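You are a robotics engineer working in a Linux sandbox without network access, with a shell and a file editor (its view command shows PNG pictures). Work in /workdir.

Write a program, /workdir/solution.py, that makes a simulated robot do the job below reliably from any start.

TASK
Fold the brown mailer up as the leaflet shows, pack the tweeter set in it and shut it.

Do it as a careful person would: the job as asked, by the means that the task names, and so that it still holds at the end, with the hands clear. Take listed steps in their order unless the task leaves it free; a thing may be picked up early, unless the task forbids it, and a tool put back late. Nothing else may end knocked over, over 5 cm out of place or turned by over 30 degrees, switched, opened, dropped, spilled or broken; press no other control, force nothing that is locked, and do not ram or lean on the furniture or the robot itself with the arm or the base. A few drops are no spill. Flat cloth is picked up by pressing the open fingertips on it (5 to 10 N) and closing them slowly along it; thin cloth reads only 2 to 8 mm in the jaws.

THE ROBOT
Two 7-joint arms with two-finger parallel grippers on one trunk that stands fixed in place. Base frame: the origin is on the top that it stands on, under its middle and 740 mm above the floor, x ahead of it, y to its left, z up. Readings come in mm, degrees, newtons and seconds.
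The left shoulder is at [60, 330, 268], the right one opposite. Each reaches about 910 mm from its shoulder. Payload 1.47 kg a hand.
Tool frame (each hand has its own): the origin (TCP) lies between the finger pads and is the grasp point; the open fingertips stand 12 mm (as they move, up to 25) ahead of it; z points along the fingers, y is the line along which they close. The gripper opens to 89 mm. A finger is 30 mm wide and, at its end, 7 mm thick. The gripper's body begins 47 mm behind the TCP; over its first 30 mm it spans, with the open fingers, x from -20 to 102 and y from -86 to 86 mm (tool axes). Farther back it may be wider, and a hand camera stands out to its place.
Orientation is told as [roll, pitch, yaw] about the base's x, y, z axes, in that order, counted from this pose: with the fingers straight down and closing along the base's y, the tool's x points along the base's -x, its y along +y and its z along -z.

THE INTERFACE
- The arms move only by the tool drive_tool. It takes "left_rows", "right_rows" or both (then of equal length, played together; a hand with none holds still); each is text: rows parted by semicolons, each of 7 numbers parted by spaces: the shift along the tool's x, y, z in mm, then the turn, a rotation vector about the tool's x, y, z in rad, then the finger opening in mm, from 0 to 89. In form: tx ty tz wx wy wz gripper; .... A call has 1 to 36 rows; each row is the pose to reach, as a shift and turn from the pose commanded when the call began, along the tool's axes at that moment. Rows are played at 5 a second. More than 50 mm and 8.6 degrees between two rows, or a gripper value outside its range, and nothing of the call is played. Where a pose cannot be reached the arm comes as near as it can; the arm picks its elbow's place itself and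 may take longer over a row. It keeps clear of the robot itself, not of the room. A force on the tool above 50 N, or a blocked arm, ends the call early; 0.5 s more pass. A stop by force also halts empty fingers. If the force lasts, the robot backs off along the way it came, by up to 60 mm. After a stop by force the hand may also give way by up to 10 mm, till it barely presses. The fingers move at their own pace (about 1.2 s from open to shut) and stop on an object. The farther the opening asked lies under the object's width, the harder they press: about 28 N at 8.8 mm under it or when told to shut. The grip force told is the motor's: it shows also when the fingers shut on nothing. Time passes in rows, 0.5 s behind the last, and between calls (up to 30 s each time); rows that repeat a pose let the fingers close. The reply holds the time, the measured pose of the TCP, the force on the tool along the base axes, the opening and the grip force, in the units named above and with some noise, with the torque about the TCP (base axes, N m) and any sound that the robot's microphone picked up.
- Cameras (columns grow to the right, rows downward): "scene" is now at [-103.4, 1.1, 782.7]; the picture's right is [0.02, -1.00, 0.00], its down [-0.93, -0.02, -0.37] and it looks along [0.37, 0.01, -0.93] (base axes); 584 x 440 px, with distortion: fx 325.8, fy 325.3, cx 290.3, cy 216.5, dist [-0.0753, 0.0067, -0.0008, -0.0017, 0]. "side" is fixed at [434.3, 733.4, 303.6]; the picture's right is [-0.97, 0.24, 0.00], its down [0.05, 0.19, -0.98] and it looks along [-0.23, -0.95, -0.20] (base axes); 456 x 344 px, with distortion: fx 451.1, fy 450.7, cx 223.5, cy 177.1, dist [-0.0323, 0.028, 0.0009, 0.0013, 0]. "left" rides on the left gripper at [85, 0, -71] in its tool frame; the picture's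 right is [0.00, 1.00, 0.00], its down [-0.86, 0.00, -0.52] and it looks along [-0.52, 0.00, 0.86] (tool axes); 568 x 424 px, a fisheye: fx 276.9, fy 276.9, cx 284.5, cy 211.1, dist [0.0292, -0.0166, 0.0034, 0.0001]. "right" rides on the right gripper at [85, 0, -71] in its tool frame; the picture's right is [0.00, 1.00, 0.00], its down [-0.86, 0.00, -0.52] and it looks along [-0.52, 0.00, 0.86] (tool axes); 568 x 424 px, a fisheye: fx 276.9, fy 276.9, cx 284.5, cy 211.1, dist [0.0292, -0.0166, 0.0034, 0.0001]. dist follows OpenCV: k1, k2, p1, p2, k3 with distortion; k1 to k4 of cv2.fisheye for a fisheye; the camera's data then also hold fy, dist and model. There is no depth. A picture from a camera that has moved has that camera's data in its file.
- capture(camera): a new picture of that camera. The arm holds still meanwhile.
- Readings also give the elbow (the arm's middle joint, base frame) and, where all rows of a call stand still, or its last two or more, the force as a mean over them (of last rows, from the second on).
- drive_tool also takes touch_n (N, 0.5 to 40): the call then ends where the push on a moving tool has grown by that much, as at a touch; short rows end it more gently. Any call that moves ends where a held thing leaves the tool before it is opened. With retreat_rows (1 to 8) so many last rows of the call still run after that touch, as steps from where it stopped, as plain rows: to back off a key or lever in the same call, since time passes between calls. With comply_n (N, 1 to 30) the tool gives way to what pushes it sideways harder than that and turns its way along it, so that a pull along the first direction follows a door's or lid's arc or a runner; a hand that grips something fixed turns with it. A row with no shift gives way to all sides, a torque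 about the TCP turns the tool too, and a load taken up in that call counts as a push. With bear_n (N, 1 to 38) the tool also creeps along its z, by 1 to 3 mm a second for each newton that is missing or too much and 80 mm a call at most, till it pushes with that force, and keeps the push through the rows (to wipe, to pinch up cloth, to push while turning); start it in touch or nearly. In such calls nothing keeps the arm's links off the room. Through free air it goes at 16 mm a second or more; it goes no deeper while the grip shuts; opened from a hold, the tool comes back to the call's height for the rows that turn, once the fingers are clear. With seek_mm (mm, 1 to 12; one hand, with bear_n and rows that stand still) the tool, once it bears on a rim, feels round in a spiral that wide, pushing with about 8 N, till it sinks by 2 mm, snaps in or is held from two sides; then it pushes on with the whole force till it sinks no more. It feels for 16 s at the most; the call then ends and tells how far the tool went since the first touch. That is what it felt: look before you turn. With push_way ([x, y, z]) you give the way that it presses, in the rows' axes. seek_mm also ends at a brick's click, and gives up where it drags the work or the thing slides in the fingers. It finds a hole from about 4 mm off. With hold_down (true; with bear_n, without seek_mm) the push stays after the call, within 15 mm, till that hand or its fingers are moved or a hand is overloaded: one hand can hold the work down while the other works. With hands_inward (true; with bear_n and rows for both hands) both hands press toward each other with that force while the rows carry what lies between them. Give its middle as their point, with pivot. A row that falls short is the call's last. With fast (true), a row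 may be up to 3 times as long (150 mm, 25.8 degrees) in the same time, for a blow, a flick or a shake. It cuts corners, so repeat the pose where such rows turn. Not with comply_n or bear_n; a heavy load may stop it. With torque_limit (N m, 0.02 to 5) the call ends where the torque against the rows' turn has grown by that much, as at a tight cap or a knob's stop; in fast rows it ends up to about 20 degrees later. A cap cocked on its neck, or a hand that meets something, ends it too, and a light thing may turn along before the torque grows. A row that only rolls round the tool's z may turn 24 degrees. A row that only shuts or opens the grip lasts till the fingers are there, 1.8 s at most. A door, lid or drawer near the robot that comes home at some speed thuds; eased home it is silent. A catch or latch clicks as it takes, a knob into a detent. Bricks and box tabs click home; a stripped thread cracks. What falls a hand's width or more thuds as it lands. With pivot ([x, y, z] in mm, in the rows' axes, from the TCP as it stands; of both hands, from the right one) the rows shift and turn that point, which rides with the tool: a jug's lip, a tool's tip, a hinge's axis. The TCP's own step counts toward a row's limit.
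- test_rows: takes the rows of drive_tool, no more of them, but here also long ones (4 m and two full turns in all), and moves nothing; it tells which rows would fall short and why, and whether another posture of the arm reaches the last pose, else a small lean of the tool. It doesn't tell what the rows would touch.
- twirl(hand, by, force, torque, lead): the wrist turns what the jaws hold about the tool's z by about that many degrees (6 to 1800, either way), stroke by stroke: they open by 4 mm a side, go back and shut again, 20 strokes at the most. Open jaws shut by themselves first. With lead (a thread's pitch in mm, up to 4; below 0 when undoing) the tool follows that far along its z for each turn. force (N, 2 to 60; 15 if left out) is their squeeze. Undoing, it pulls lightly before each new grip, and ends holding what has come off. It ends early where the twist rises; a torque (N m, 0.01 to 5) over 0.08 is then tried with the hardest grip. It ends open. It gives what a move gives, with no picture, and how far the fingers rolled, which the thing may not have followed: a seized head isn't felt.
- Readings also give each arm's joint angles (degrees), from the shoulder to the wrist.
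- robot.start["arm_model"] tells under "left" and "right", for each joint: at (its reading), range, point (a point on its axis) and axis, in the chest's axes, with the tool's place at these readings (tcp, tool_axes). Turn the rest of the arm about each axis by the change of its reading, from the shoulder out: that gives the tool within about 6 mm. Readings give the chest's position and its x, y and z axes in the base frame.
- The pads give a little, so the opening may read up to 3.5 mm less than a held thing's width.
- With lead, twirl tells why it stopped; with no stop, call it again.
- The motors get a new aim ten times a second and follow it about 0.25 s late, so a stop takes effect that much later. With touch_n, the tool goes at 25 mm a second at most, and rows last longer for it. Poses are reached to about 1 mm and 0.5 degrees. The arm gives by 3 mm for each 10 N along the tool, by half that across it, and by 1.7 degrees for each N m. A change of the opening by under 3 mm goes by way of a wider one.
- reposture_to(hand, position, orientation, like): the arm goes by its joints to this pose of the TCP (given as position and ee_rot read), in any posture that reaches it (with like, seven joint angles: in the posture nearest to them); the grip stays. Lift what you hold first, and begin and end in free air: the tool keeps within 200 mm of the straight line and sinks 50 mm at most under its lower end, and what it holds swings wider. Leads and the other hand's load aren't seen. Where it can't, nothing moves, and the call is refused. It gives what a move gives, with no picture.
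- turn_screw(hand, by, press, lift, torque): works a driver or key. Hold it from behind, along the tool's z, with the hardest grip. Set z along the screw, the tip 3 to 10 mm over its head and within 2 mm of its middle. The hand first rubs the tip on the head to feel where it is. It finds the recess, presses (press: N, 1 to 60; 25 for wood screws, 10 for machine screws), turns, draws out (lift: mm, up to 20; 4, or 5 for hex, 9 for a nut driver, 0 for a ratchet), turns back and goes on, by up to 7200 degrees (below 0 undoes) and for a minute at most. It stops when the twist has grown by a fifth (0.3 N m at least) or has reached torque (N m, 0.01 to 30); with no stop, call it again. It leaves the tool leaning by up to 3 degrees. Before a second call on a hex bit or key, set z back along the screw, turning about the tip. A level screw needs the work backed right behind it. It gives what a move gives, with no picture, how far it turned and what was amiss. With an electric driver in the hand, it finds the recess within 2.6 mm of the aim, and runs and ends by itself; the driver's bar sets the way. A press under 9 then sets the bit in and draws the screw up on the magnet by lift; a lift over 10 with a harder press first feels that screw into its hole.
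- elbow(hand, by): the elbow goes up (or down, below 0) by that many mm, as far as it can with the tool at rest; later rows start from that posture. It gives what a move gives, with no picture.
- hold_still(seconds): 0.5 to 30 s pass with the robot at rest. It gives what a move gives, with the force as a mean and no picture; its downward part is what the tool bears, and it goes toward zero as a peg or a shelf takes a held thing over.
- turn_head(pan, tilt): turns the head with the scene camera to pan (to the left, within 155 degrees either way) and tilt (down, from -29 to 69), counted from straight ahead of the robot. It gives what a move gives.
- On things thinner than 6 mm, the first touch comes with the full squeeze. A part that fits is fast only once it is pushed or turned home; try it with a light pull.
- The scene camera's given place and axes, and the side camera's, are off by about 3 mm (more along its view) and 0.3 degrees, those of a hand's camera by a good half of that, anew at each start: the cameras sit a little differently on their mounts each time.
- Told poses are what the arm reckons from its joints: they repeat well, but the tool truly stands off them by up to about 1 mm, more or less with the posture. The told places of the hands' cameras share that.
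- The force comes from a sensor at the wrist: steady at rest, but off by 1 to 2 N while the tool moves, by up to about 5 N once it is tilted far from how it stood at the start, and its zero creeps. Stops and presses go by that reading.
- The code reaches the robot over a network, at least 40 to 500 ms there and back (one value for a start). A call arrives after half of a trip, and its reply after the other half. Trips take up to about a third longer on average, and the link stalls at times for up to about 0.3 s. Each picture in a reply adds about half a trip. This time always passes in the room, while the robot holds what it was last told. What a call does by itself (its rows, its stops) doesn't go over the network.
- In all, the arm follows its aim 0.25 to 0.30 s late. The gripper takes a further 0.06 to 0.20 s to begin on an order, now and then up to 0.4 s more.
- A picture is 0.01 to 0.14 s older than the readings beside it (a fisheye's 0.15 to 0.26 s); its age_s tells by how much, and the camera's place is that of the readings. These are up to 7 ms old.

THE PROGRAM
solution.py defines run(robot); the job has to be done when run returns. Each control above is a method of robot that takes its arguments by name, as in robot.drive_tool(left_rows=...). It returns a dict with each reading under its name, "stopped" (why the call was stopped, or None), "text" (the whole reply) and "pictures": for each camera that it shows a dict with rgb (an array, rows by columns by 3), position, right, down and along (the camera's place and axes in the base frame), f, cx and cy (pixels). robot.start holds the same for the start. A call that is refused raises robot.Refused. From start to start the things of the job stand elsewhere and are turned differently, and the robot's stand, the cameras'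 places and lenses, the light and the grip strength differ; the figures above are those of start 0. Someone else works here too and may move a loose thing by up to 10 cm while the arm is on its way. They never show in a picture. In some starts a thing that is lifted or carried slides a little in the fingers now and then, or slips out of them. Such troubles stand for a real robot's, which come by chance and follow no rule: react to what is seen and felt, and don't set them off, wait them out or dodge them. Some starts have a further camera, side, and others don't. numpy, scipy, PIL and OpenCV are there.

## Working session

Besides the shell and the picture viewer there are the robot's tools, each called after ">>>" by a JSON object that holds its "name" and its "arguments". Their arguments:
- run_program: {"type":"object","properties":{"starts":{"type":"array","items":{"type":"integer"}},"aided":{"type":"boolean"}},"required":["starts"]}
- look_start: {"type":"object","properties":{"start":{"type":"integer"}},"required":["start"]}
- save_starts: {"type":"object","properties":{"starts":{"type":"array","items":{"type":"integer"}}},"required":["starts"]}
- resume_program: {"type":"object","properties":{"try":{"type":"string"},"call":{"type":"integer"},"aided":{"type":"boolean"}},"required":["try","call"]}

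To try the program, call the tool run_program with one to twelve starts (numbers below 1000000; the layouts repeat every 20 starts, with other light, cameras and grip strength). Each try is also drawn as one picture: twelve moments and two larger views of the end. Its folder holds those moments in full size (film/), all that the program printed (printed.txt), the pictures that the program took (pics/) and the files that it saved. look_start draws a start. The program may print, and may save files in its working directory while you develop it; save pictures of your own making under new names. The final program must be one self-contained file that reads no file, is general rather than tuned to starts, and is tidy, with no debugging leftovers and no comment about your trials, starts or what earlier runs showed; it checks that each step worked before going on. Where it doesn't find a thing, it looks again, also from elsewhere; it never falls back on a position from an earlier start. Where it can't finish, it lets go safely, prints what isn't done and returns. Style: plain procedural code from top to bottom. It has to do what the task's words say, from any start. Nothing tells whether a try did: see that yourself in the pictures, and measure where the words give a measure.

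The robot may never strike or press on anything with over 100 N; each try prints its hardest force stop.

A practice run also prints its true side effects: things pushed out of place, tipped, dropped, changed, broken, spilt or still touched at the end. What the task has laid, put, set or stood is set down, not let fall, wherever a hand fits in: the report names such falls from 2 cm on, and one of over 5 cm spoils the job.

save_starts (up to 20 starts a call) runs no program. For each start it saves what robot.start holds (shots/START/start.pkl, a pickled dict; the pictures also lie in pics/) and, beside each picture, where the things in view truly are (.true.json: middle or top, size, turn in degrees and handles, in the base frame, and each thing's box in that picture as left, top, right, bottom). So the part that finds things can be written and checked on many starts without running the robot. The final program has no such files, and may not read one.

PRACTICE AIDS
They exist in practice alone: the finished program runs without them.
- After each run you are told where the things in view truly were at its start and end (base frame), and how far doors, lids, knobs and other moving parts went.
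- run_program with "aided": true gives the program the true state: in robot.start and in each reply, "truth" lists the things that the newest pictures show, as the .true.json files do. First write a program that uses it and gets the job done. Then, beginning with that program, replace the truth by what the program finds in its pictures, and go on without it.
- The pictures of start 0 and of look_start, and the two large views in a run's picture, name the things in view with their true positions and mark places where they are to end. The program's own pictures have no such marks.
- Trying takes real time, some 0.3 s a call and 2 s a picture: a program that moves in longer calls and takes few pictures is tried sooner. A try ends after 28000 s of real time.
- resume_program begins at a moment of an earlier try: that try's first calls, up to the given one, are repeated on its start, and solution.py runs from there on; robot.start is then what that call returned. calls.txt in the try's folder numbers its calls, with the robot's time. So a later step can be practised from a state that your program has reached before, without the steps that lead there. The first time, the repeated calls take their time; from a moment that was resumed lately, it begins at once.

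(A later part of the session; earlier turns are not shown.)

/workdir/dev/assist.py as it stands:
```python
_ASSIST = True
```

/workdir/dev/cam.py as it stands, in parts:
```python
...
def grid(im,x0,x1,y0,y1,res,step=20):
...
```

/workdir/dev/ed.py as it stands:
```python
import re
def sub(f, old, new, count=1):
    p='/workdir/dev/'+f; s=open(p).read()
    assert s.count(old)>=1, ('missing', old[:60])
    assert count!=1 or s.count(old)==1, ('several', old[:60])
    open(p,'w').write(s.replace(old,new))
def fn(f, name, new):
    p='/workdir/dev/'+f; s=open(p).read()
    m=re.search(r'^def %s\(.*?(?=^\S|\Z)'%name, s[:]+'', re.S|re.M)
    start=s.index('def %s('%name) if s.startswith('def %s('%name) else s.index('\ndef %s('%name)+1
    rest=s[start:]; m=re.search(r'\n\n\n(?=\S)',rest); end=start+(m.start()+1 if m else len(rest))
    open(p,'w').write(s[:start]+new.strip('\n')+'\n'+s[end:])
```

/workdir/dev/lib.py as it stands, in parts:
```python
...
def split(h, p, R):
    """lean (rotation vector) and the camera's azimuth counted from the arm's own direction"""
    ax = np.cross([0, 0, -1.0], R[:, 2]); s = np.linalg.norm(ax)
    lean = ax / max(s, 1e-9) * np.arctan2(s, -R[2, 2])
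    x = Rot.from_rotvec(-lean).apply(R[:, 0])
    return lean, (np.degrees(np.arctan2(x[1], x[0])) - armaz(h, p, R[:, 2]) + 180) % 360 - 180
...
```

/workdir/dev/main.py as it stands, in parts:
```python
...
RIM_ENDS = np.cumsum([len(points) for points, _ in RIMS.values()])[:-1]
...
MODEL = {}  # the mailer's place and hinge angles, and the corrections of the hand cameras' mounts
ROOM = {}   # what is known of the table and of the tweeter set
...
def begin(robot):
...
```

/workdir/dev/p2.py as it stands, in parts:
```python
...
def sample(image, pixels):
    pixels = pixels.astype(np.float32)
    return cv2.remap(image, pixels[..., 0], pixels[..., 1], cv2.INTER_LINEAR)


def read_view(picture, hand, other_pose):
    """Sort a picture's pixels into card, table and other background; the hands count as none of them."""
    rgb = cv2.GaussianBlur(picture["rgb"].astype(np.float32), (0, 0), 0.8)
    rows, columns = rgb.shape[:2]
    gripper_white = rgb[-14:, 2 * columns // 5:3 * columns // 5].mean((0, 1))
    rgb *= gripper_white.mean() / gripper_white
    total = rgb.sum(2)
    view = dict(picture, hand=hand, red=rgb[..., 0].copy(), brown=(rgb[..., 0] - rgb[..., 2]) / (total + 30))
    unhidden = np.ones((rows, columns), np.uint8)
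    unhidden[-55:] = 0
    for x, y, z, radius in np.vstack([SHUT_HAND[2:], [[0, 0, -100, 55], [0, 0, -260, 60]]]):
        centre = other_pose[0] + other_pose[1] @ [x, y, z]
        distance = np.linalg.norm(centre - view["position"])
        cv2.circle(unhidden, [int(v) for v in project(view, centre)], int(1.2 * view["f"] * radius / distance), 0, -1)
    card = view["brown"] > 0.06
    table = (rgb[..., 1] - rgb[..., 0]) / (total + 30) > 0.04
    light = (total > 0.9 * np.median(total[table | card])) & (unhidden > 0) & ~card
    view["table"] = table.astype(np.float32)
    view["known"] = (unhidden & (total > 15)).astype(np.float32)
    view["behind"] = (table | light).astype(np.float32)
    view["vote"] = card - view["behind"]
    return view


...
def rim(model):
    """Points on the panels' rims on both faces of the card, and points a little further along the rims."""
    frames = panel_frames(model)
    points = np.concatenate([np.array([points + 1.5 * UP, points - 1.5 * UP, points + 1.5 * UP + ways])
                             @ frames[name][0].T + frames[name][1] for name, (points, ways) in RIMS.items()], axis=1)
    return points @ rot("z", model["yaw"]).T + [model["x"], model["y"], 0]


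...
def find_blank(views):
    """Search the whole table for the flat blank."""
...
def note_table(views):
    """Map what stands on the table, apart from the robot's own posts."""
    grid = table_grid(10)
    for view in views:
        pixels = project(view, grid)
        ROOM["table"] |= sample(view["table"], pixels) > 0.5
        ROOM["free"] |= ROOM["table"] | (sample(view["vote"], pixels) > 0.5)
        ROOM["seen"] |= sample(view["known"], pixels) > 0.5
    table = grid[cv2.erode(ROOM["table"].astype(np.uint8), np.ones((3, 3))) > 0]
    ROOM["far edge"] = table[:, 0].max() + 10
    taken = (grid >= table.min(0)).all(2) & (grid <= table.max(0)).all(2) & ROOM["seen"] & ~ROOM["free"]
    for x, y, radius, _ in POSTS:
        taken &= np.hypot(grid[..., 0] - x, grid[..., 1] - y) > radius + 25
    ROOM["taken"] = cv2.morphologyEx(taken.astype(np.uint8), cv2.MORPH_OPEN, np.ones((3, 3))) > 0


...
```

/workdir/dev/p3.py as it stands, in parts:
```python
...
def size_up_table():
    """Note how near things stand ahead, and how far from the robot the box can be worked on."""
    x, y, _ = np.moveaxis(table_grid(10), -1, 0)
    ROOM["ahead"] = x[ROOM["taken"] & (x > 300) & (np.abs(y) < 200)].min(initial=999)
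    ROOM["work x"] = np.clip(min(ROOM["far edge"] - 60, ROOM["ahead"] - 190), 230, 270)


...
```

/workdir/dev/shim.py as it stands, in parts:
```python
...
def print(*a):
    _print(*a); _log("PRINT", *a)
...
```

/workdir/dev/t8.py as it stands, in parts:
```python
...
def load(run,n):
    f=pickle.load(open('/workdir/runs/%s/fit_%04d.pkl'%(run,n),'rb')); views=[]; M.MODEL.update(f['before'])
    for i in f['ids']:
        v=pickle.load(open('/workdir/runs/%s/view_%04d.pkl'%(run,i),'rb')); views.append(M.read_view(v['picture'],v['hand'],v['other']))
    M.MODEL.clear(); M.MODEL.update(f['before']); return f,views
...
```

>>> {"name": "run_program", "arguments": {"starts": [15,19,10,16], "aided": true}}

```text
start 15: the program ran to its end; ended at 1345 s after 579 calls; force stops 6, the hardest at 50 N; side effects: none; picture: runs/062_start15/film.png
truly, at the start (base frame, mm): brown mailer middle [35.0, 170.0, 2.0], turned -91.0 degrees; tweeter set middle [220.0, -44.0, 19.0], turned -104.0 degrees; brown mailer inside top [39.0, 170.0, 3.0], turned -91.0 degrees; leaflet middle [458.0, 246.0, 133.0], turned -80.0 degrees; brown mailer tuck flap middle [277.0, 166.0, 2.0], turned to -0.0 degrees (shut 90.0, open 0.0); brown mailer right lid wing middle [199.0, 61.0, 2.0], turned to 0.0 degrees (shut 90.0, open 0.0); tape dispenser middle [440.0, 680.0, 36.0], turned -75.0 degrees; brown mailer lid middle [199.0, 167.0, 2.0], turned to -0.0 degrees (shut 90.0, open 0.0); brown mailer right back ear middle [114.0, 49.0, 2.0], turned to 0.0 degrees (shut 90.0, open 0.0); duct tape middle [440.0, -270.0, 24.0], turned -90.0 degrees; brown mailer left lid wing middle [202.0, 274.0, 2.0], turned to 0.0 degrees (shut 90.0, open 0.0); brown mailer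 back wall middle [118.0, 169.0, 2.0], turned to -0.0 degrees (shut 90.0, open 0.0)
truly, at the end (base frame, mm): brown mailer middle [264.0, -81.0, 2.0], turned -84.0 degrees; tweeter set middle [240.0, -346.0, 19.0], turned -180.0 degrees; brown mailer inside top [268.0, -80.0, 3.0], turned -84.0 degrees; brown mailer right lid wing middle [348.0, -179.0, 109.0], turned to 1.0 degrees (shut 90.0, open 0.0); brown mailer tuck flap middle [351.0, -72.0, 185.0], turned to 0.7 degrees (shut 90.0, open 0.0); leaflet middle [473.0, 268.0, 133.0], turned -79.0 degrees; brown mailer right inner wall middle [281.0, -264.0, 9.0], turned to 0.4 degrees (shut 90.0, open 0.0); brown mailer right back ear middle [309.0, -172.0, 30.0], turned to 89.2 degrees (shut 90.0, open 0.0); brown mailer lid middle [338.0, -74.0, 108.0], turned to -0.5 degrees (shut 90.0, open 0.0); brown mailer right front ear middle [233.0, -180.0, 33.0], turned to 87.3 degrees (shut 90.0, open 0.0); brown mailer right wall top middle [279.0, -235.0, 6.0], turned to 0.3 degrees (shut 90.0, open 0.0); brown mailer right outer wall middle [276.0, -205.0, 4.0], turned to 4.5 degrees (shut 90.0, open 0.0); duct tape middle [440.0, -277.0, 24.0], turned -87.0 degrees; brown mailer left lid wing middle [328.0, 32.0, 109.0], turned to 0.6 degrees (shut 90.0, open 0.0); brown mailer left inner wall middle [251.0, 54.0, 67.0], turned to 39.1 degrees (shut 90.0, open 0.0); brown mailer back wall middle [324.0, -75.0, 28.0], turned to 80.6 degrees (shut 90.0, open 0.0)
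truly, parts that move: brown mailer tuck flap turns from 90 (shut) to 0 (open) degrees: -0 at the start, -27.9 to 118.5 on the way, 0.7 at the end; brown mailer right lid wing turns from 90 (shut) to 0 (open) degrees: 0 at the start, -9.9 to 2.4 on the way, 1 at the end; brown mailer lid turns from 90 (shut) to 0 (open) degrees: -0 at the start, -0.9 to 8.1 on the way, -0.5 at the end; brown mailer right back ear turns from 90 (shut) to 0 (open) degrees: 0 at the start, -27.9 to 152.5 on the way, 89.2 at the end; brown mailer left lid wing turns from 90 (shut) to 0 (open) degrees: 0 at the start, 0 to 1.2 on the way, 0.6 at the end; brown mailer back wall turns from 90 (shut) to 0 (open) degrees: -0 at the start, -0.1 to 148.1 on the way, 80.6 at the end; brown mailer left back ear turns from 90 (shut) to 0 (open) degrees: 0 at the start, -27.9 to 154.3 on the way, 78.9 at the end; brown mailer left outer wall turns from 90 (shut) to 0 (open) degrees: -0 at the start, -0 to 90.5 on the way, 39.6 at the end
rolling a side wall: stopped in row 6 (right hand): the force on the tool passed its limit at 50 N (the readings are from after the stop); trying again
Not done: rolling a side wall, and what follows it.

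start 19: the program ran to its end; ended at 1452 s after 630 calls; force stops 0; side effects: none; picture: runs/062_start19/film.png
truly, at the start (base frame, mm): brown mailer middle [147.0, -83.0, 2.0], turned 100.0 degrees; tweeter set middle [0.0, 153.0, 19.0], turned 118.0 degrees; brown mailer inside top [143.0, -84.0, 3.0], turned 100.0 degrees; brown mailer right front ear middle [207.0, 49.0, 2.0], turned to -0.0 degrees (shut 90.0, open 0.0); brown mailer front wall middle [229.0, -69.0, 2.0], turned to 0.0 degrees (shut 90.0, open 0.0); brown mailer left front ear middle [249.0, -187.0, 2.0], turned to -0.0 degrees (shut 90.0, open 0.0); brown mailer left inner wall middle [179.0, -265.0, 2.0], turned to 0.0 degrees (shut 90.0, open 0.0); brown mailer left wall top middle [174.0, -236.0, 2.0], turned to 0.0 degrees (shut 90.0, open 0.0); brown mailer right outer wall middle [126.0, 40.0, 2.0], turned to -0.0 degrees (shut 90.0, open 0.0); brown mailer right wall top middle [120.0, 69.0, 2.0], turned to 0.0 degrees (shut 90.0, open 0.0); brown mailer left outer wall middle [169.0, -207.0, 2.0], turned to -0.0 degrees (shut 90.0, open 0.0); brown mailer right inner wall middle [115.0, 98.0, 2.0], turned to 0.0 degrees (shut 90.0, open 0.0)
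truly, at the end (base frame, mm): brown mailer middle [233.0, -72.0, 2.0], turned -115.0 degrees; tweeter set middle [229.0, -69.0, 22.0], turned 64.0 degrees; brown mailer inside top [236.0, -73.0, 3.0], turned -115.0 degrees; brown mailer right wall top middle [192.0, -158.0, 55.0], turned to 80.8 degrees (shut 90.0, open 0.0); brown mailer right back ear middle [222.0, -172.0, 28.0], turned to 89.5 degrees (shut 90.0, open 0.0); brown mailer right lid wing middle [199.0, -151.0, 33.0], turned to 93.5 degrees (shut 90.0, open 0.0); brown mailer right outer wall middle [191.0, -161.0, 28.0], turned to 89.5 degrees (shut 90.0, open 0.0); brown mailer right inner wall middle [194.0, -154.0, 30.0], turned to 98.3 degrees (shut 90.0, open 0.0); brown mailer back wall middle [285.0, -96.0, 28.0], turned to 87.4 degrees (shut 90.0, open 0.0); brown mailer lid middle [236.0, -73.0, 52.0], turned to 95.0 degrees (shut 90.0, open 0.0); brown mailer right front ear middle [163.0, -144.0, 27.0], turned to 89.5 degrees (shut 90.0, open 0.0); brown mailer left wall top middle [273.0, 15.0, 55.0], turned to 80.9 degrees (shut 90.0, open 0.0); brown mailer tuck flap middle [186.0, -49.0, 27.0], turned to 84.0 degrees (shut 90.0, open 0.0); brown mailer left front ear middle [244.0, 28.0, 27.0], turned to 89.5 degrees (shut 90.0, open 0.0); brown mailer front wall middle [182.0, -47.0, 28.0], turned to 89.9 degrees (shut 90.0, open 0.0); brown mailer left outer wall middle [275.0, 18.0, 28.0], turned to 89.5 degrees (shut 90.0, open 0.0)
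truly, parts that move: brown mailer right front ear turns from 90 (shut) to 0 (open) degrees: -0 at the start, -48.9 to 145.3 on the way, 89.5 at the end; brown mailer front wall turns from 90 (shut) to 0 (open) degrees: 0 at the start, -0.1 to 151.9 on the way, 89.9 at the end; brown mailer left front ear turns from 90 (shut) to 0 (open) degrees: -0 at the start, -48.9 to 148.7 on the way, 89.5 at the end; brown mailer left inner wall turns from 90 (shut) to 0 (open) degrees: 0 at the start, -0.6 to 109.3 on the way, 98.2 at the end; brown mailer left wall top turns from 90 (shut) to 0 (open) degrees: 0 at the start, -0.6 to 98.2 on the way, 80.9 at the end; brown mailer right outer wall turns from 90 (shut) to 0 (open) degrees: -0 at the start, -0.1 to 90.5 on the way, 89.5 at the end; brown mailer right wall top turns from 90 (shut) to 0 (open) degrees: 0 at the start, 0 to 98.1 on the way, 80.8 at the end; brown mailer left outer wall turns from 90 (shut) to 0 (open) degrees: -0 at the start, -0.1 to 90.5 on the way, 89.5 at the end
The tweeter set is packed and the mailer is shut.

start 10: the program ran to its end; ended at 1189 s after 545 calls; force stops 1, the hardest at 50 N; side effects: none; picture: runs/062_start10/film.png
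truly, at the start (base frame, mm): brown mailer middle [244.0, -150.0, 2.0], turned 95.0 degrees; tweeter set middle [102.0, 132.0, 19.0], turned 167.0 degrees; brown mailer inside top [240.0, -151.0, 3.0], turned 95.0 degrees; brown mailer left inner wall middle [261.0, -334.0, 2.0], turned to 0.0 degrees (shut 90.0, open 0.0); brown mailer left front ear middle [337.0, -262.0, 2.0], turned to -0.0 degrees (shut 90.0, open 0.0); brown mailer right front ear middle [315.0, -24.0, 2.0], turned to -0.0 degrees (shut 90.0, open 0.0); brown mailer left wall top middle [258.0, -305.0, 2.0], turned to 0.0 degrees (shut 90.0, open 0.0); brown mailer left outer wall middle [256.0, -275.0, 2.0], turned to -0.0 degrees (shut 90.0, open 0.0); brown mailer front wall middle [327.0, -143.0, 2.0], turned to -0.0 degrees (shut 90.0, open 0.0); brown mailer right outer wall middle [233.0, -26.0, 2.0], turned to -0.0 degrees (shut 90.0, open 0.0); brown mailer right wall top middle [230.0, 4.0, 2.0], turned to 0.0 degrees (shut 90.0, open 0.0); brown mailer right inner wall middle [227.0, 33.0, 2.0], turned to 0.0 degrees (shut 90.0, open 0.0); brown mailer left back ear middle [174.0, -277.0, 2.0], turned to 0.0 degrees (shut 90.0, open 0.0); brown mailer right back ear middle [152.0, -39.0, 2.0], turned to 0.0 degrees (shut 90.0, open 0.0)
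truly, at the end (base frame, mm): brown mailer middle [271.0, -45.0, 2.0], turned -88.0 degrees; tweeter set middle [239.0, 345.0, 19.0], turned 180.0 degrees; brown mailer inside top [275.0, -45.0, 3.0], turned -88.0 degrees; brown mailer right lid wing middle [334.0, -149.0, 111.0], turned to -0.6 degrees (shut 90.0, open 0.0); brown mailer tuck flap middle [333.0, -43.0, 187.0], turned to 1.0 degrees (shut 90.0, open 0.0); brown mailer right wall top middle [274.0, -141.0, 55.0], turned to 80.5 degrees (shut 90.0, open 0.0); brown mailer left lid wing middle [326.0, 63.0, 111.0], turned to 0.3 degrees (shut 90.0, open 0.0); brown mailer right outer wall middle [274.0, -144.0, 28.0], turned to 89.5 degrees (shut 90.0, open 0.0); brown mailer right back ear middle [306.0, -139.0, 27.0], turned to 89.5 degrees (shut 90.0, open 0.0); brown mailer right inner wall middle [274.0, -137.0, 30.0], turned to 98.6 degrees (shut 90.0, open 0.0); brown mailer right front ear middle [241.0, -142.0, 28.0], turned to 89.5 degrees (shut 90.0, open 0.0); brown mailer lid middle [330.0, -43.0, 109.0], turned to -1.3 degrees (shut 90.0, open 0.0); brown mailer left wall top middle [266.0, 86.0, 47.0], turned to 31.1 degrees (shut 90.0, open 0.0); brown mailer left inner wall middle [267.0, 63.0, 62.0], turned to 69.7 degrees (shut 90.0, open 0.0); brown mailer left outer wall middle [266.0, 69.0, 23.0], turned to 51.8 degrees (shut 90.0, open 0.0); brown mailer left back ear middle [299.0, 51.0, 27.0], turned to 88.5 degrees (shut 90.0, open 0.0)
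truly, parts that move: brown mailer left inner wall turns from 90 (shut) to 0 (open) degrees: 0 at the start, -0.4 to 118 on the way, 69.7 at the end; brown mailer left front ear turns from 90 (shut) to 0 (open) degrees: -0 at the start, -52.2 to 149.2 on the way, 88.1 at the end; brown mailer right front ear turns from 90 (shut) to 0 (open) degrees: -0 at the start, -52.2 to 146.7 on the way, 89.5 at the end; brown mailer left wall top turns from 90 (shut) to 0 (open) degrees: 0 at the start, -0.5 to 98.1 on the way, 31.1 at the end; brown mailer left outer wall turns from 90 (shut) to 0 (open) degrees: -0 at the start, -0 to 90.5 on the way, 51.8 at the end; brown mailer front wall turns from 90 (shut) to 0 (open) degrees: -0 at the start, -0 to 152.8 on the way, 87.8 at the end; brown mailer right outer wall turns from 90 (shut) to 0 (open) degrees: -0 at the start, -0.3 to 90.5 on the way, 89.5 at the end; brown mailer right wall top turns from 90 (shut) to 0 (open) degrees: 0 at the start, 0 to 97.9 on the way, 80.5 at the end
rolling a side wall: stopped in row 6 (right hand): the force on the tool passed its limit at 50 N (the readings are from after the stop); trying again
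Not done: rolling a side wall, and what follows it.

start 16: the program ran to its end; ended at 747 s after 380 calls; force stops 3, the hardest at 50 N; side effects: none; picture: runs/062_start16/film.png
truly, at the start (base frame, mm): brown mailer middle [87.0, 169.0, 2.0], turned -88.0 degrees; tweeter set middle [215.0, -81.0, 19.0], turned -6.0 degrees; brown mailer inside top [91.0, 169.0, 3.0], turned -88.0 degrees; leaflet middle [468.0, 142.0, 133.0], turned -94.0 degrees; brown mailer right lid wing middle [257.0, 69.0, 2.0], turned to 0.0 degrees (shut 90.0, open 0.0); brown mailer tuck flap middle [329.0, 178.0, 2.0], turned to -0.0 degrees (shut 90.0, open 0.0); brown mailer lid middle [251.0, 175.0, 2.0], turned to -0.0 degrees (shut 90.0, open 0.0); brown mailer left lid wing middle [248.0, 281.0, 2.0], turned to 0.0 degrees (shut 90.0, open 0.0); tape dispenser middle [440.0, 680.0, 36.0], turned -75.0 degrees; brown mailer right back ear middle [173.0, 52.0, 2.0], turned to 0.0 degrees (shut 90.0, open 0.0); brown mailer left back ear middle [164.0, 292.0, 2.0], turned to 0.0 degrees (shut 90.0, open 0.0); brown mailer back wall middle [170.0, 172.0, 2.0], turned to -0.0 degrees (shut 90.0, open 0.0); brown mailer left inner wall middle [80.0, 353.0, 2.0], turned to 0.0 degrees (shut 90.0, open 0.0); brown mailer right outer wall middle [92.0, 44.0, 2.0], turned to -0.0 degrees (shut 90.0, open 0.0); brown mailer right wall top middle [93.0, 14.0, 2.0], turned to 0.0 degrees (shut 90.0, open 0.0); brown mailer left wall top middle [81.0, 324.0, 2.0], turned to 0.0 degrees (shut 90.0, open 0.0)
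truly, at the end (base frame, mm): brown mailer middle [221.0, -160.0, 2.0], turned -1.0 degrees; tweeter set middle [239.0, -345.0, 19.0], turned 0.0 degrees; brown mailer inside top [221.0, -156.0, 3.0], turned -1.0 degrees; brown mailer right front ear middle [336.0, -230.0, 27.0], turned to -29.3 degrees (shut 90.0, open 0.0); brown mailer front wall middle [220.0, -216.0, 28.0], turned to 90.6 degrees (shut 90.0, open 0.0); brown mailer right lid wing middle [329.0, -55.0, 99.0], turned to -0.9 degrees (shut 90.0, open 0.0); brown mailer tuck flap middle [223.0, -23.0, 169.0], turned to 6.6 degrees (shut 90.0, open 0.0); duct tape middle [463.0, -280.0, 24.0], turned -99.0 degrees; brown mailer lid middle [222.0, -55.0, 98.0], turned to 1.1 degrees (shut 90.0, open 0.0); brown mailer right outer wall middle [346.0, -162.0, 2.0], turned to 0.2 degrees (shut 90.0, open 0.0); brown mailer right wall top middle [376.0, -162.0, 2.0], turned to 0.2 degrees (shut 90.0, open 0.0); leaflet middle [512.0, 145.0, 133.0], turned -90.0 degrees; brown mailer right inner wall middle [405.0, -162.0, 2.0], turned to 0.3 degrees (shut 90.0, open 0.0); brown mailer right back ear middle [341.0, -94.0, 24.0], turned to 0.8 degrees (shut 90.0, open 0.0); brown mailer left front ear middle [103.0, -226.0, 27.0], turned to -29.3 degrees (shut 90.0, open 0.0); brown mailer back wall middle [222.0, -91.0, 25.0], turned to 62.7 degrees (shut 90.0, open 0.0)
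truly, parts that move: brown mailer right lid wing turns from 90 (shut) to 0 (open) degrees: 0 at the start, -8.5 to 0.9 on the way, -0.9 at the end; brown mailer tuck flap turns from 90 (shut) to 0 (open) degrees: -0 at the start, -27.7 to 116.1 on the way, 6.6 at the end; brown mailer lid turns from 90 (shut) to 0 (open) degrees: -0 at the start, -0.1 to 7.9 on the way, 1.1 at the end; brown mailer left lid wing turns from 90 (shut) to 0 (open) degrees: 0 at the start, 0 to 0.3 on the way, 0.2 at the end; brown mailer right back ear turns from 90 (shut) to 0 (open) degrees: 0 at the start, 0 to 1.4 on the way, 0.8 at the end; brown mailer left back ear turns from 90 (shut) to 0 (open) degrees: 0 at the start, 0 to 0.9 on the way, 0.5 at the end; brown mailer back wall turns from 90 (shut) to 0 (open) degrees: -0 at the start, -0.1 to 113.5 on the way, 62.7 at the end; brown mailer left inner wall turns from 90 (shut) to 0 (open) degrees: 0 at the start, 0 to 0 on the way, -0 at the end
setting the back wall upright: the left hand fell 163 mm short; trying again
setting the back wall upright: the left hand fell 164 mm short; trying again
setting the back wall upright: the left hand fell 164 mm short; trying again
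Not done: setting the back wall upright, and what follows it.
```

```bash
cd /workdir; for r in 10 15; do echo == $r; grep -n "STEP 1[12]\|PRINT\|ASSIST" runs/062_start$r/log.txt | cut -c1-110; done; n=$(grep -m1 "50 N" runs/062_start10/trace.txt | cut -d' ' -f1 | tr -d '#'); dev/tr 062_start10 $((n-12)) $((n+2)) 200; tail -12 runs/062_start10/log.txt | cut -c1-200
```

```text
== 10
36:#300 626 ASSIST
44:#371 803 == STEP 11 rolling a side wall
47:#418 907 == STEP 12 rolling a side wall
50:#483 1051 PRINT rolling a side wall: stopped in row 6 (right hand): the force on the tool passed its limit 
52:#495 1073 ASSIST
55:#520 1131 ASSIST
57:#540 1179 PRINT Not done: rolling a side wall, and what follows it.
== 15
53:#479 1104 == STEP 11 rolling a side wall
55:#513 1192 PRINT rolling a side wall: stopped in row 6 (right hand): the force on the tool passed its limit 
57:#527 1218 ASSIST
60:#554 1283 ASSIST
62:#575 1335 ASSIST
63:#575 1335 PRINT Not done: rolling a side wall, and what follows it.
#471 1021.4 lift<lift_side L[-207.7 -0.8 44.4] F[-5.1 -1.3 1.7] g0 | lo=7 lt=21
#472 1022.5 lift_side<roll_side L[-231.7 0.7 1.3] F[-0.2 -0.4 0.3] g0 | lo=0 lt=5 li=-0
#473 1025.8 press_edge<lift_side L[-221.4 0.1 1.3] F[-0.8 -0.3 0.3] g0 TOUCH |
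#474 1026.9 press_edge<lift_side L[-221.4 0.2 1.1] F[-3.8 -0.4 0.6] g0 |
#475 1028.2 lift<lift_side L[-220. -0.2 12.3] F[-5.5 0.7 0.6] g0 | lt=10 li=4
#476 1029.7 lift<lift_side L[-214.7 -0. 27.4] F[-5.8 0.2 1.9] g0 | lo=3 lt=17 li=10
#477 1031.6 lift<lift_side L[-204.7 -0.2 48.3] F[-2.7 -0.2 0.2] g0 | lo=12 lt=22 li=13
#478 1033.9 lift<lift_side L[-184.1 0.4 71.5] F[-2.1 -1.1 0.7] g0 | lo=24 lt=31
#479 1036.4 lift<lift_side L[-154.8 -0.2 89.3] F[-1.5 -0.4 1. ] g0 | lo=43 lt=34 li=11
#480 1040.9 lift_side<roll_side L[-68.7 -11.4 60.2] F[-1.6 1. 2.3] g0 | ri=99 lfe=90 lo=90 lt=74
#481 1044.3 lift_side<roll_side L[-94. -11.6 54.9] F[-1.2 -1.2 3.5] g38 | lo=81 lt=83 li=8
#482 1049.4 roll_side<fold_up L[-89. -11.7 9.5] F[0.8 0.1 1.9] g34 | lo=89 lt=98 li=61
#483 1051.2 roll_side<fold_up L[-89.8 -11.5 17.5] F[-2.4 -1.4 4.7] g22 q[22 0 34 154 1 26 -124] STOP stopped in row 6 (right hand): the force on the tool passed its limit at 50 N (the readings are | M
#484 1052.5 release<withdraw L[-89.4 -11.7 41.8] F[-0.5 0. -1.2] g26 | M=270,-48,-90 tilt3 lo=87 lt=85 li=58
#485 1054.6 release<withdraw L[-89.2 -12.2 246.6] F[-0.3 0.4 -0.4] g25 | M=270,-48,-90 lfe=88 li=35
#418 907 == STEP 12 rolling a side wall
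#449 970 fitL q [0.95] 0.1s model [269.8 -51.6 -89.7] err [-0.2  1.4  0.3] lfe=84/88
#460 1000 fitL q [0.96] 0.1s model [268.9 -50.8 -89.7] err [-1.1  2.2  0.3] lfe=84/88
#483 1051 PRINT rolling a side wall: stopped in row 6 (right hand): the force on the tool passed its limit at 50 N (the readings are from after the stop); trying again
#495 1073 fitLR q [0.93] 0.7s model [271.  -48.  -89.4] err [-1.   1.  -0.4] lt=42/55 li=65/35
#495 1073 ASSIST
#503 1088 fitL q [0.91] 0.1s model [271.8 -47.  -88.4] err [-0.2  2.   0.6]
#520 1131 fitL q [0.84] 0.3s model [268.5 -44.6 -87.9] err [-1.5  2.4  0.1] FW=92/89 lo=70/50 lt=70/24 li=73/56
#520 1131 ASSIST
#540 1179 fitL q [0.91] 0.4s model [270.7 -43.6 -87.5] err [-0.3  1.4  0.5] lfe=83/88 lbe=84/88 li=61/70
#540 1179 PRINT Not done: rolling a side wall, and what follows it.
#545 1189 end
```

```bash
cd /workdir; dev/tr 062_start10 483 483 400; echo; dev/tr 062_start10 412 417 200; echo; dev/tr 062_start10 441 448 200; echo; dev/tr 062_start15 509 513 300; echo; dev/tr 062_start10 505 540 170
```

```text
#483 1051.2 roll_side<fold_up L[-89.8 -11.5 17.5] F[-2.4 -1.4 4.7] g22 q[22 0 34 154 1 26 -124] STOP stopped in row 6 (right hand): the force on the tool passed its limit at 50 N (the readings are | M=270,-50,-90 lt=92 li=70

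#412 894.9 roll_side<fold_up R[97.4 -11.9 23.9] F[-0.4 0.1 0.5] g30 |
#413 896.2 roll_side<fold_up R[96.9 -12. 76.4] F[-0. 0.1 0.2] g30 |
#414 898.9 fly<travel R[217. 9.5 251.6] F[-0. 0.1 0. ] g30 |
#415 900.8 fly<travel R[336.3 30.2 256. ] F[0.1 -0.1 0.3] g30 |
#416 905.7 reposture<travel R[336.8 30.2 254.7] F[0. -0.1 0.4] g30 q[-28 -55 25 146 20 86 76] |
#417 907.2 fly<travel R[337. 30.5 268.9] F[0.4 0. 0. ] g89 |

#441 956.6 lift_elbow<fly R[58.5 -11.5 59.1] F[0.1 -0. 0.6] g32 |
#442 959.3 come_in<hold_down R[57.4 -10.7 14.2] F[-0.3 0.1 0.9] g32 q[0 -16 54 166 54 24 94] |
#443 961.2 hold_down<hold_base R[57.2 -10.7 5.7] F[0.1 -0.1 1.3] g32 TOUCH |
#444 962.9 bear<hold_down R[57.3 -10.4 5.3] F[-0.1 -2.6 9.9] g32 |
#445 964.6 bear<hold_down R[57. -10.4 5.3] F[3.3 -1.7 19.5] g33 |
#446 966.3 bear<hold_down R[57. -10.2 5.1] F[1.3 -3.6 27.7] g34 |
#447 968.0 bear<hold_down R[57.2 -10.7 4.9] F[-1.1 -1.8 28.3] g34 |
#448 969.7 bear<hold_down R[57.1 -10.9 4.9] F[0.2 -0.8 25.8] g34 |

#509 1175.9 lift<lift_side L[-158.4 0.9 91. ] F[-1.8 0.5 0.2] g0 | lo=44 lt=30 li=10
#510 1180.6 lift_side<roll_side L[-68.9 -11. 61. ] F[-1.4 -0.1 1.9] g0 | lo=90 lt=72
#511 1184.2 lift_side<roll_side L[-93.8 -10.9 55.7] F[-0.2 0.2 1.5] g39 | lo=82 lt=81 li=9
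#512 1189.5 roll_side<fold_up L[-88.5 -11. 11.5] F[1.1 0.9 1.2] g34 | lbe=89 lo=89 lt=98 li=57
#513 1191.5 roll_side<fold_up L[-91.7 -11. 17.2] F[-3.6 0.7 3.3] g22 q[23 -1 33 155 2 25 -125] STOP stopped in row 6 (right hand): the force on the tool passed its limit at 50 N (the readings are | M=269,-45,-89 lt=96 li=64

#505 1097.6 fly<travel L[-130.2 -11.4 92. ] F[-2.3 -0.7 2. ] g61 |
#506 1099.5 come_in<roll_side L[-130.2 -11.6 62. ] F[-2.6 -0.7 2.2] g61 q[86 -34 -51 178 34 3 -176] |
#507 1103.3 roll_side<fold_up L[-85.3 -12. 54.5] F[-2.8 1.2 1. ] g53 | M=272,-49,-89 tilt2 lo=70 lt=2 li=109
#508 1109.0 roll_side<fold_up L[-87.4 -9.8 19.6] F[-4.4 1.1 13.6] g57 | M=272,-49,-89 BW=91 lbe=136 lo=73 li=116
#509 1111.9 roll_side<fold_up L[-94.7 -10.7 28.8] F[10.2 1.2 -0.1] g54 | M=271,-48,-89 tilt2 lbe=88 lo=62 lt=19 li=101
#510 1113.2 roll_side<fold_up L[-94.9 -11. 29.2] F[2.7 2. -0.2] g54 | M=271,-47,-89 tilt2
#511 1114.5 roll_side<fold_up L[-95.2 -11. 23.5] F[2.1 1.6 -0.1] g54 | M=271,-47,-89 tilt1 lfe=97 lbe=96 lo=63
#512 1115.8 roll_side<fold_up L[-95.6 -10.9 20.7] F[0.8 0.8 4.4] g54 | M=271,-47,-89
#513 1116.8 roll_side<fold_up L[-95.7 -10.9 20.6] F[1.4 1.1 2.6] g54 |
#514 1118.7 roll_side<fold_up L[-96.9 -12.1 75.9] F[-0.3 0.1 -0.4] g30 q[76 -13 -22 153 -7 39 -118] STOP stopped in row 3 (left hand): the held thing left the tool; the c
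#515 1120.2 roll_side<fold_up L[-96.8 -12. 76. ] F[-0.4 0. -0.3] g30 | FW=89
#516 1122.9 fly<travel L[-216.4 12.5 251.3] F[-0.1 0.3 -0.2] g30 | LID=-1
#517 1124.8 fly<travel L[-335.7 37.7 255. ] F[-0.2 -0.1 -0.1] g30 |
#518 1129.1 reposture<travel L[-336. 37.6 255.3] F[-0.4 -0.1 -0.3] g30 q[-28 -54 25 146 20 86 77] |
#519 1131.1 fly<travel L[-336.2 37.2 267.8] F[-0.4 0. 0. ] g88 |
#520 capture<look |
#521 1137.1 reposture<travel L[-335.7 41.8 267.5] F[-0.3 -0.1 -0.3] g88 q[-11 -50 14 147 11 82 -152] |
#522 1141.9 fly<travel L[-129.2 -13.3 93.5] F[-2.1 -1.1 2.2] g60 |
#523 1143.1 lift_elbow<fly L[-129.4 -12.7 93.5] F[-2.4 -0.9 2. ] g60 |
#524 1144.4 lift_elbow<fly L[-129.3 -12.8 93.7] F[-2.4 -0.9 2.1] g60 |
#525 1145.9 lift_elbow<fly L[-129.3 -13. 93.5] F[-2.4 -1. 2.1] g60 |
#526 1147.4 lift_elbow<fly L[-129.2 -12.9 93.8] F[-2.4 -1.1 2.3] g60 |
#527 1149.5 come_in<roll_side L[-130.3 -11.5 62. ] F[-2.4 -0.9 2.5] g60 q[86 -35 -52 179 29 2 -172] | lo=48 lt=27 li=61
#528 1152.8 roll_side<fold_up L[-85.6 -11.8 53.4] F[-2.3 -0.7 1.1] g43 | lbe=89 lo=81 lt=34 li=68
#529 1158.5 roll_side<fold_up L[-88.8 -11.5 10.2] F[-0.6 1.2 2.3] g34 | lfe=90 lo=90 lt=61 li=97
#530 1161.4 roll_side<fold_up L[-97.7 -11.5 23.9] F[10. 0.1 -6.1] g12 | M=270,-46,-88 tilt1 li=118
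#531 1163.2 roll_side<fold_up L[-96.8 -11.6 24.2] F[4.9 -0.1 -0.1] g9 | M=270,-45,-88 tilt1
#532 1164.5 roll_side<fold_up L[-97.2 -11.4 21.9] F[-1.6 -1.6 5.6] g9 | M=271,-45,-88
#533 1165.8 roll_side<fold_up L[-97. -11.3 21.9] F[-5.6 -4.5 16.3] g9 |
#534 1167.5 roll_side<fold_up L[-96.8 -11.1 22.5] F[0.5 0.5 0.7] g30 | lo=88 lt=60 li=101
#535 1168.8 roll_side<fold_up L[-97.7 -12.1 75.1] F[-0.3 0.1 -0.4] g30 | lfe=88 lo=52 lt=31 li=70
#536 1171.5 fly<travel L[-216.6 14.4 250.8] F[-0.5 0. -0.1] g30 |
#537 1173.5 fly<travel L[-335.6 42.3 255.9] F[-0.2 0. -0.2] g30 |
#538 1177.8 reposture<travel L[-335.9 41.7 255.2] F[-0.4 -0.1 -0.3] g30 q[-28 -54 25 146 20 86 77] |
#539 1179.3 fly<travel L[-336. 41.5 267.8] F[-0.3 -0.1 0.2] g89 |
#540 capture<look |
```

```bash
cd /workdir; for r in 15 16; do echo == $r; grep -h "drag\|work x\|STEP [3-7]" runs/062_start$r/log.txt | cut -c1-120; grep -h "STOP\|out of reach" runs/062_start$r/trace.txt | grep -v "held thing" | sed 's/F\[[^]]*\]//g; s/stopped in //; s/the force on the tool passed its limit/FORCE/; s/hand out of reach, approached as far as the arm can/OOR/' | cut -c1-230 | head -12; done; python3 - <<'EOF'
import pickle,glob
for r in (15,16):
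    for f in sorted(glob.glob('/workdir/runs/062_start%d/pics/*.true.json'%r))[:2]: print(f)
EOF
ls runs/062_start16/pics | head -5
```

```text
== 15
#28 57 drag l[160.+200.j 328. +29.j] to [ -6.4 218.4 -91. ] 0.6s
#39 82 drag l[320.+80.j 143.-26.j] r[160. -20.j 315.-119.j] to [ 181.1 -127.3  -21.9] 0.1s
#58 119 drag l[300.+100.j 173. -61.j] r[140. -20.j 347.-173.j] to [ 208.  -145.   -20.2] 0.1s
#77 156 drag l[320.+60.j 192.-24.j] r[140. -80.j 366.-180.j] to [ 208.  -145.   -18.4] 0.1s
#95 192 drag l[340.-20.j 183. +2.j] r[160.-160.j 367.-142.j] to [ 208. -145.    0.] 0.0s
#112 231 drag l[220.+20.j 153.-34.j] r[380.-140.j 293.-212.j] to [ 208. -145.    0.] 0.0s
#130 271 drag l[140.-40.j 189. +0.j] r[300.-200.j 349.-160.j] to [ 208. -145.    0.] 0.0s
#148 312 drag l[180.-20.j 146.-50.j] r[340.-180.j 308.-207.j] to [ 208. -145.    0.] 0.0s
#165 351 drag l[140.-60.j 166.-36.j] r[300.-220.j 320.-202.j] to [ 208. -145.    0.] 0.0s
#206 448 work x 270 ahead 470 far edge 600
#206 448 == STEP 3 folding the front wall up
#245 536 == STEP 4 raising the tuck flap
#293 630 == STEP 5 raising the back wall
#322 701 == STEP 6 setting the back wall upright
#367 810 == STEP 7 folding a back ear in
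#48 103.5 slide_blank<set_out L[-52.2 156.4 6.9]  g0 q[0 15 38 139 6 46 95] R[64.4 31.6 6.3]  g0 q[-48 -18 107 148 48 52 80] STOP row 13 (left hand): FORCE at 50 N (the readings are | M=150,8,-81
#66 139.1 slide_blank<set_out L[-63. 134.5 7. ]  g0 q[0 11 40 144 10 45 94] R[61. 0.2 6.8]  g0 q[13 1 46 154 29 40 96] STOP row 13 (right hand): FORCE at 50 N (the readings ar | M=157,-17,-73
#86 178.0 slide_blank<set_out L[-39.3 143.1 7. ]  g0 q[2 16 39 139 6 46 99] R[121. 7.8 6.5]  g0 q[0 -6 45 160 28 45 82] STOP row 17 (right hand): FORCE at 50 N (the readings ar | M=169,-62,-57
#513 1191.5 roll_side<fold_up L[-91.7 -11. 17.2]  g22 q[23 -1 33 155 2 25 -125] STOP row 6 (right hand): FORCE at 50 N (the readings are | M=269,-45,-89 lt=96 li=64
#515 1194.8 release<withdraw L[-86. -9.1 89.2]  g22 q[26 -15 30 152 12 40 -132] STOP row 3 (right hand): FORCE at 50 N (the readings are | M=268,-44,-89 lo=51 lt=56 li=32
#552 1277.8 fly<travel L[-94.3 -9.5 107.1]  g32 q[74 -18 -19 152 -8 44 -116] STOP row 3 (right hand): FORCE at 50 N (the readings are | M=265,-37,-87 BW=86 LID=-1 ro=5 li=62
#559 1298.1 lift_elbow<fly L[-130.9 -11.6 91.6]  g61 !left OOR: row 1 |
#560 1299.3 lift_elbow<fly L[-130.9 -11.6 91.6]  g61 !left OOR: row 1 |
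== 16
#28 49 drag l[320.+240.j 320.+149.j] r[160.+100.j 160.  +9.j] to [ 87.5 121.  -88. ] 0.6s
#47 83 drag l[280.+240.j 353.+240.j] r[160.+100.j 233.+100.j] to [126.8 166.6 -88.5] 0.4s
#64 119 drag l[340.+240.j 143.+137.j] r[180.+140.j 225. -36.j] to [125.6  30.  -45.8] 0.3s
#81 153 drag l[360.+160.j 142.  +9.j] r[140.+60.j 378.-83.j] to [ 220.3 -101.3    0. ] 0.0s
#99 185 drag l[380.+140.j 172.  -8.j] r[180.  +0.j 375.-157.j] to [ 208. -145.    0.] 0.0s
#116 219 drag l[280.-20.j 167. -4.j] r[440.-180.j 326.-165.j] to [ 208. -145.    0.] 0.0s
#133 254 drag l[140.+0.j 213.-6.j] r[300.-160.j 371.-168.j] to [ 208. -145.    0.] 0.0s
#150 290 drag l[200.-60.j 154.-55.j] r[360.-220.j 313.-216.j] to [ 208. -145.    0.] 0.0s
#167 325 drag l[140.-60.j 174.-61.j] r[300.-220.j 333.-222.j] to [ 208. -145.    0.] 0.0s
#208 413 work x 270 ahead 500 far edge 600
#208 413 == STEP 3 folding the front wall up
#288 576 == STEP 4 raising the tuck flap
#329 642 == STEP 5 raising the back wall
#355 700 == STEP 6 setting the back wall upright
#37 68.2 slide_blank<set_out L[-43.8 222.3 6.7]  g0 q[-20 5 38 150 5 48 77] R[68.3 58. 7.4]  g0 q[24 29 46 128 0 39 130] STOP row 11 (right hand): FORCE at 50 N (the readings ar | M=86,165,-88
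#71 138.7 slide_blank<set_out L[-31. 75.8 7.1]  g0 q[-11 -10 41 163 23 47 72] R[131.8 42.3 7.4]  g0 q[9 24 52 136 0 40 122] STOP row 24 (left hand): FORCE at 50 N (the readings are | M=139,88,-74
#89 171.1 slide_blank<set_out L[-35.3 203.6 7.8]  g0 q[-14 10 37 144 4 48 83] R[89.8 15.7 7.3]  g0 q[14 15 46 142 14 39 110] STOP row 14 (left hand): FORCE at 50 N (the readings are | M=155,45,-60
#358 708.0 fly<travel L[-43.6 -53.2 235.3]  g42 !left OOR: row 9 (row 9: the arm would meet the other arm; short by 20.0 mm and 0.0 degrees) |
#366 723.1 fly<travel L[-44.4 -53.3 236.1]  g42 !left OOR: row 9 (row 9: the arm would meet the other arm; short by 22.0 mm and 0.0 degrees) |
#375 739.4 fly<travel L[-45.1 -52.4 236.7]  g42 !left OOR: row 9 (row 9: the arm would meet the other arm; short by 25.0 mm and 0.0 degrees) |
000_left.json
000_left.png
000_right.json
000_right.png
000_scene.json
```

```bash
cd /workdir; python3 - <<'EOF'
import pickle,numpy as np,cv2,glob
ims=[]
for r in ('062_start15','062_start16'):
    R=pickle.load(open('runs/%s/state_02.pkl'%r,'rb'))['ROOM']
    im=np.zeros(R['free'].shape+(3,),np.uint8); im[R['seen']]=90; im[R['free']]=(60,120,170); im[R['table']]=(90,160,60); im[R['taken']]=(0,0,255)
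    im=cv2.resize(im,None,fx=4,fy=4,interpolation=0)
    for x in (0,200,360): cv2.line(im,((x+200)*4//10,0),((x+200)*4//10,447),(255,255,255),1)
    ims.append(im)
v=sorted(glob.glob('runs/062_start16/view_*.pkl'))
for f in (v[0],v[2]):
    p=pickle.load(open(f,'rb'))['picture']['rgb'][...,::-1]; ims.append(cv2.resize(p,(600,448)))
cv2.imwrite('v.png',np.vstack([np.hstack([ims[0],ims[2]]),np.hstack([ims[1],ims[3]])]))
EOF
```

```text
(no output)
```

View /workdir/v.png

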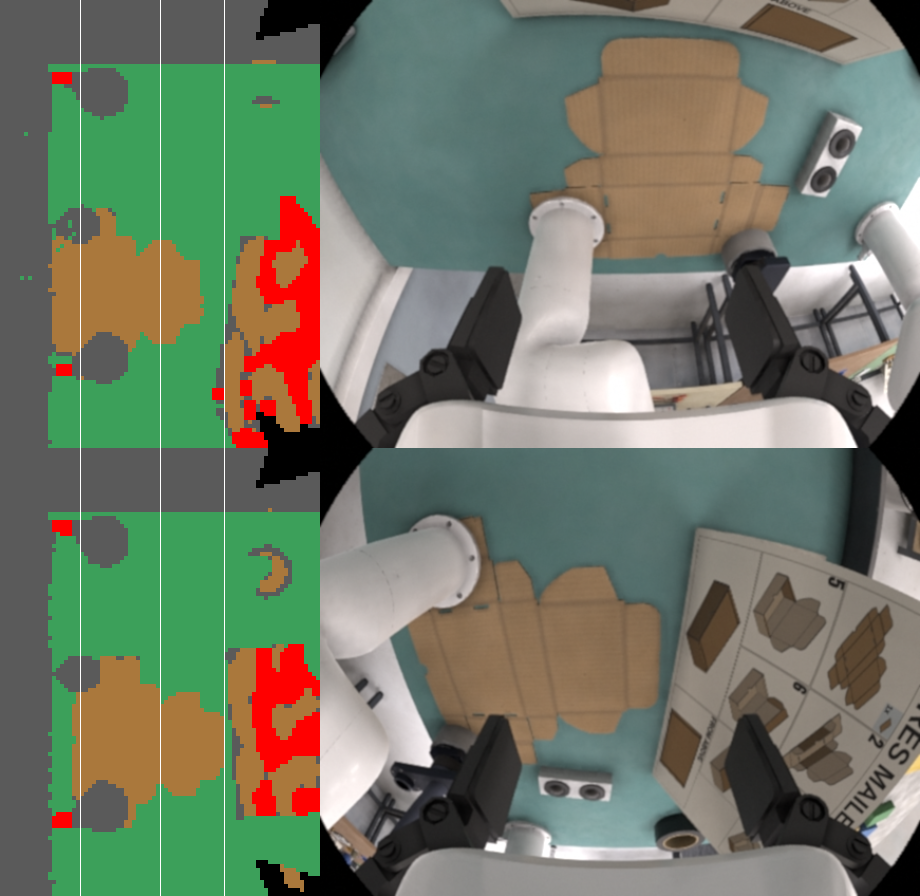

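```bash
cd /workdir; cat > /tmp/e8.py <<'EOF'
import sys; sys.path.insert(0,'/workdir/dev')
from ed import *
sub('p2.py','''        ROOM["free"] |= ROOM["table"] | (sample(view["vote"], pixels) > 0.5)
        ROOM["seen"] |= sample(view["known"], pixels) > 0.5
''','''        ROOM["seen"] |= sample(view["known"], pixels) > 0.5
    under_blank = np.zeros(grid.shape[:2], np.uint8)
    for outline in np.split(rim(MODEL)[0, :, :2] - grid[0, 0, :2], RIM_ENDS):
        cv2.fillPoly(under_blank, [np.round(outline / 10).astype(np.int32)], 1)
    ROOM["free"] |= ROOM["table"] | (cv2.dilate(under_blank, np.ones((3, 3))) > 0)
''')
sub('p2.py','''    view["table"] = table.astype(np.float32)''','''    view["table"] = (table & (total > 0.6 * np.median(total[table]))).astype(np.float32)''')
EOF
python3 /tmp/e8.py; dev/mk dev/assist.py; cat > dev/t12.py <<'EOF'
import sys; sys.path.insert(0,'/workdir/dev')
import pickle,numpy as np,cv2,glob, main as m
ims=[]
for r in sys.argv[1:]:
    class R: start=pickle.load(open('shots/0/start.pkl','rb'))
    m.begin(R)
    fs=sorted(glob.glob('runs/%s/view_*.pkl'%r)); D=[pickle.load(open(f,'rb')) for f in fs[:9]]
    V=[m.read_view(d['picture'],d['hand'],d['other']) for d in D]
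    m.find_blank(V[:4]); m.note_table(V[:4])
    low=[v for v in V[4:] if abs(v['position'][1])>300 and v['position'][2]>300][:2]; m.note_table(low); m.size_up_table()
    R=m.ROOM; print(r,R['ahead'],R['far edge'])
    im=np.zeros(R['free'].shape+(3,),np.uint8); im[R['seen']]=90; im[R['free']]=(60,120,170); im[R['table']]=(90,160,60); im[R['taken']]=(0,0,255)
    im=cv2.resize(im,None,fx=3,fy=3,interpolation=0); ims.append(im)
cv2.imwrite('v.png',np.vstack([np.hstack(ims[:4]),np.hstack(ims[4:8])]))
EOF
python3 dev/t12.py 062_start15 062_start16 062_start19 062_start10 061_start0 061_start8 060_start3 060_start7
```

```text
062_start15 370 600
062_start16 370 600
062_start19 999 290
062_start10 999 330
061_start0 999 380
061_start8 999 380
060_start3 999 330
060_start7 999 380
```

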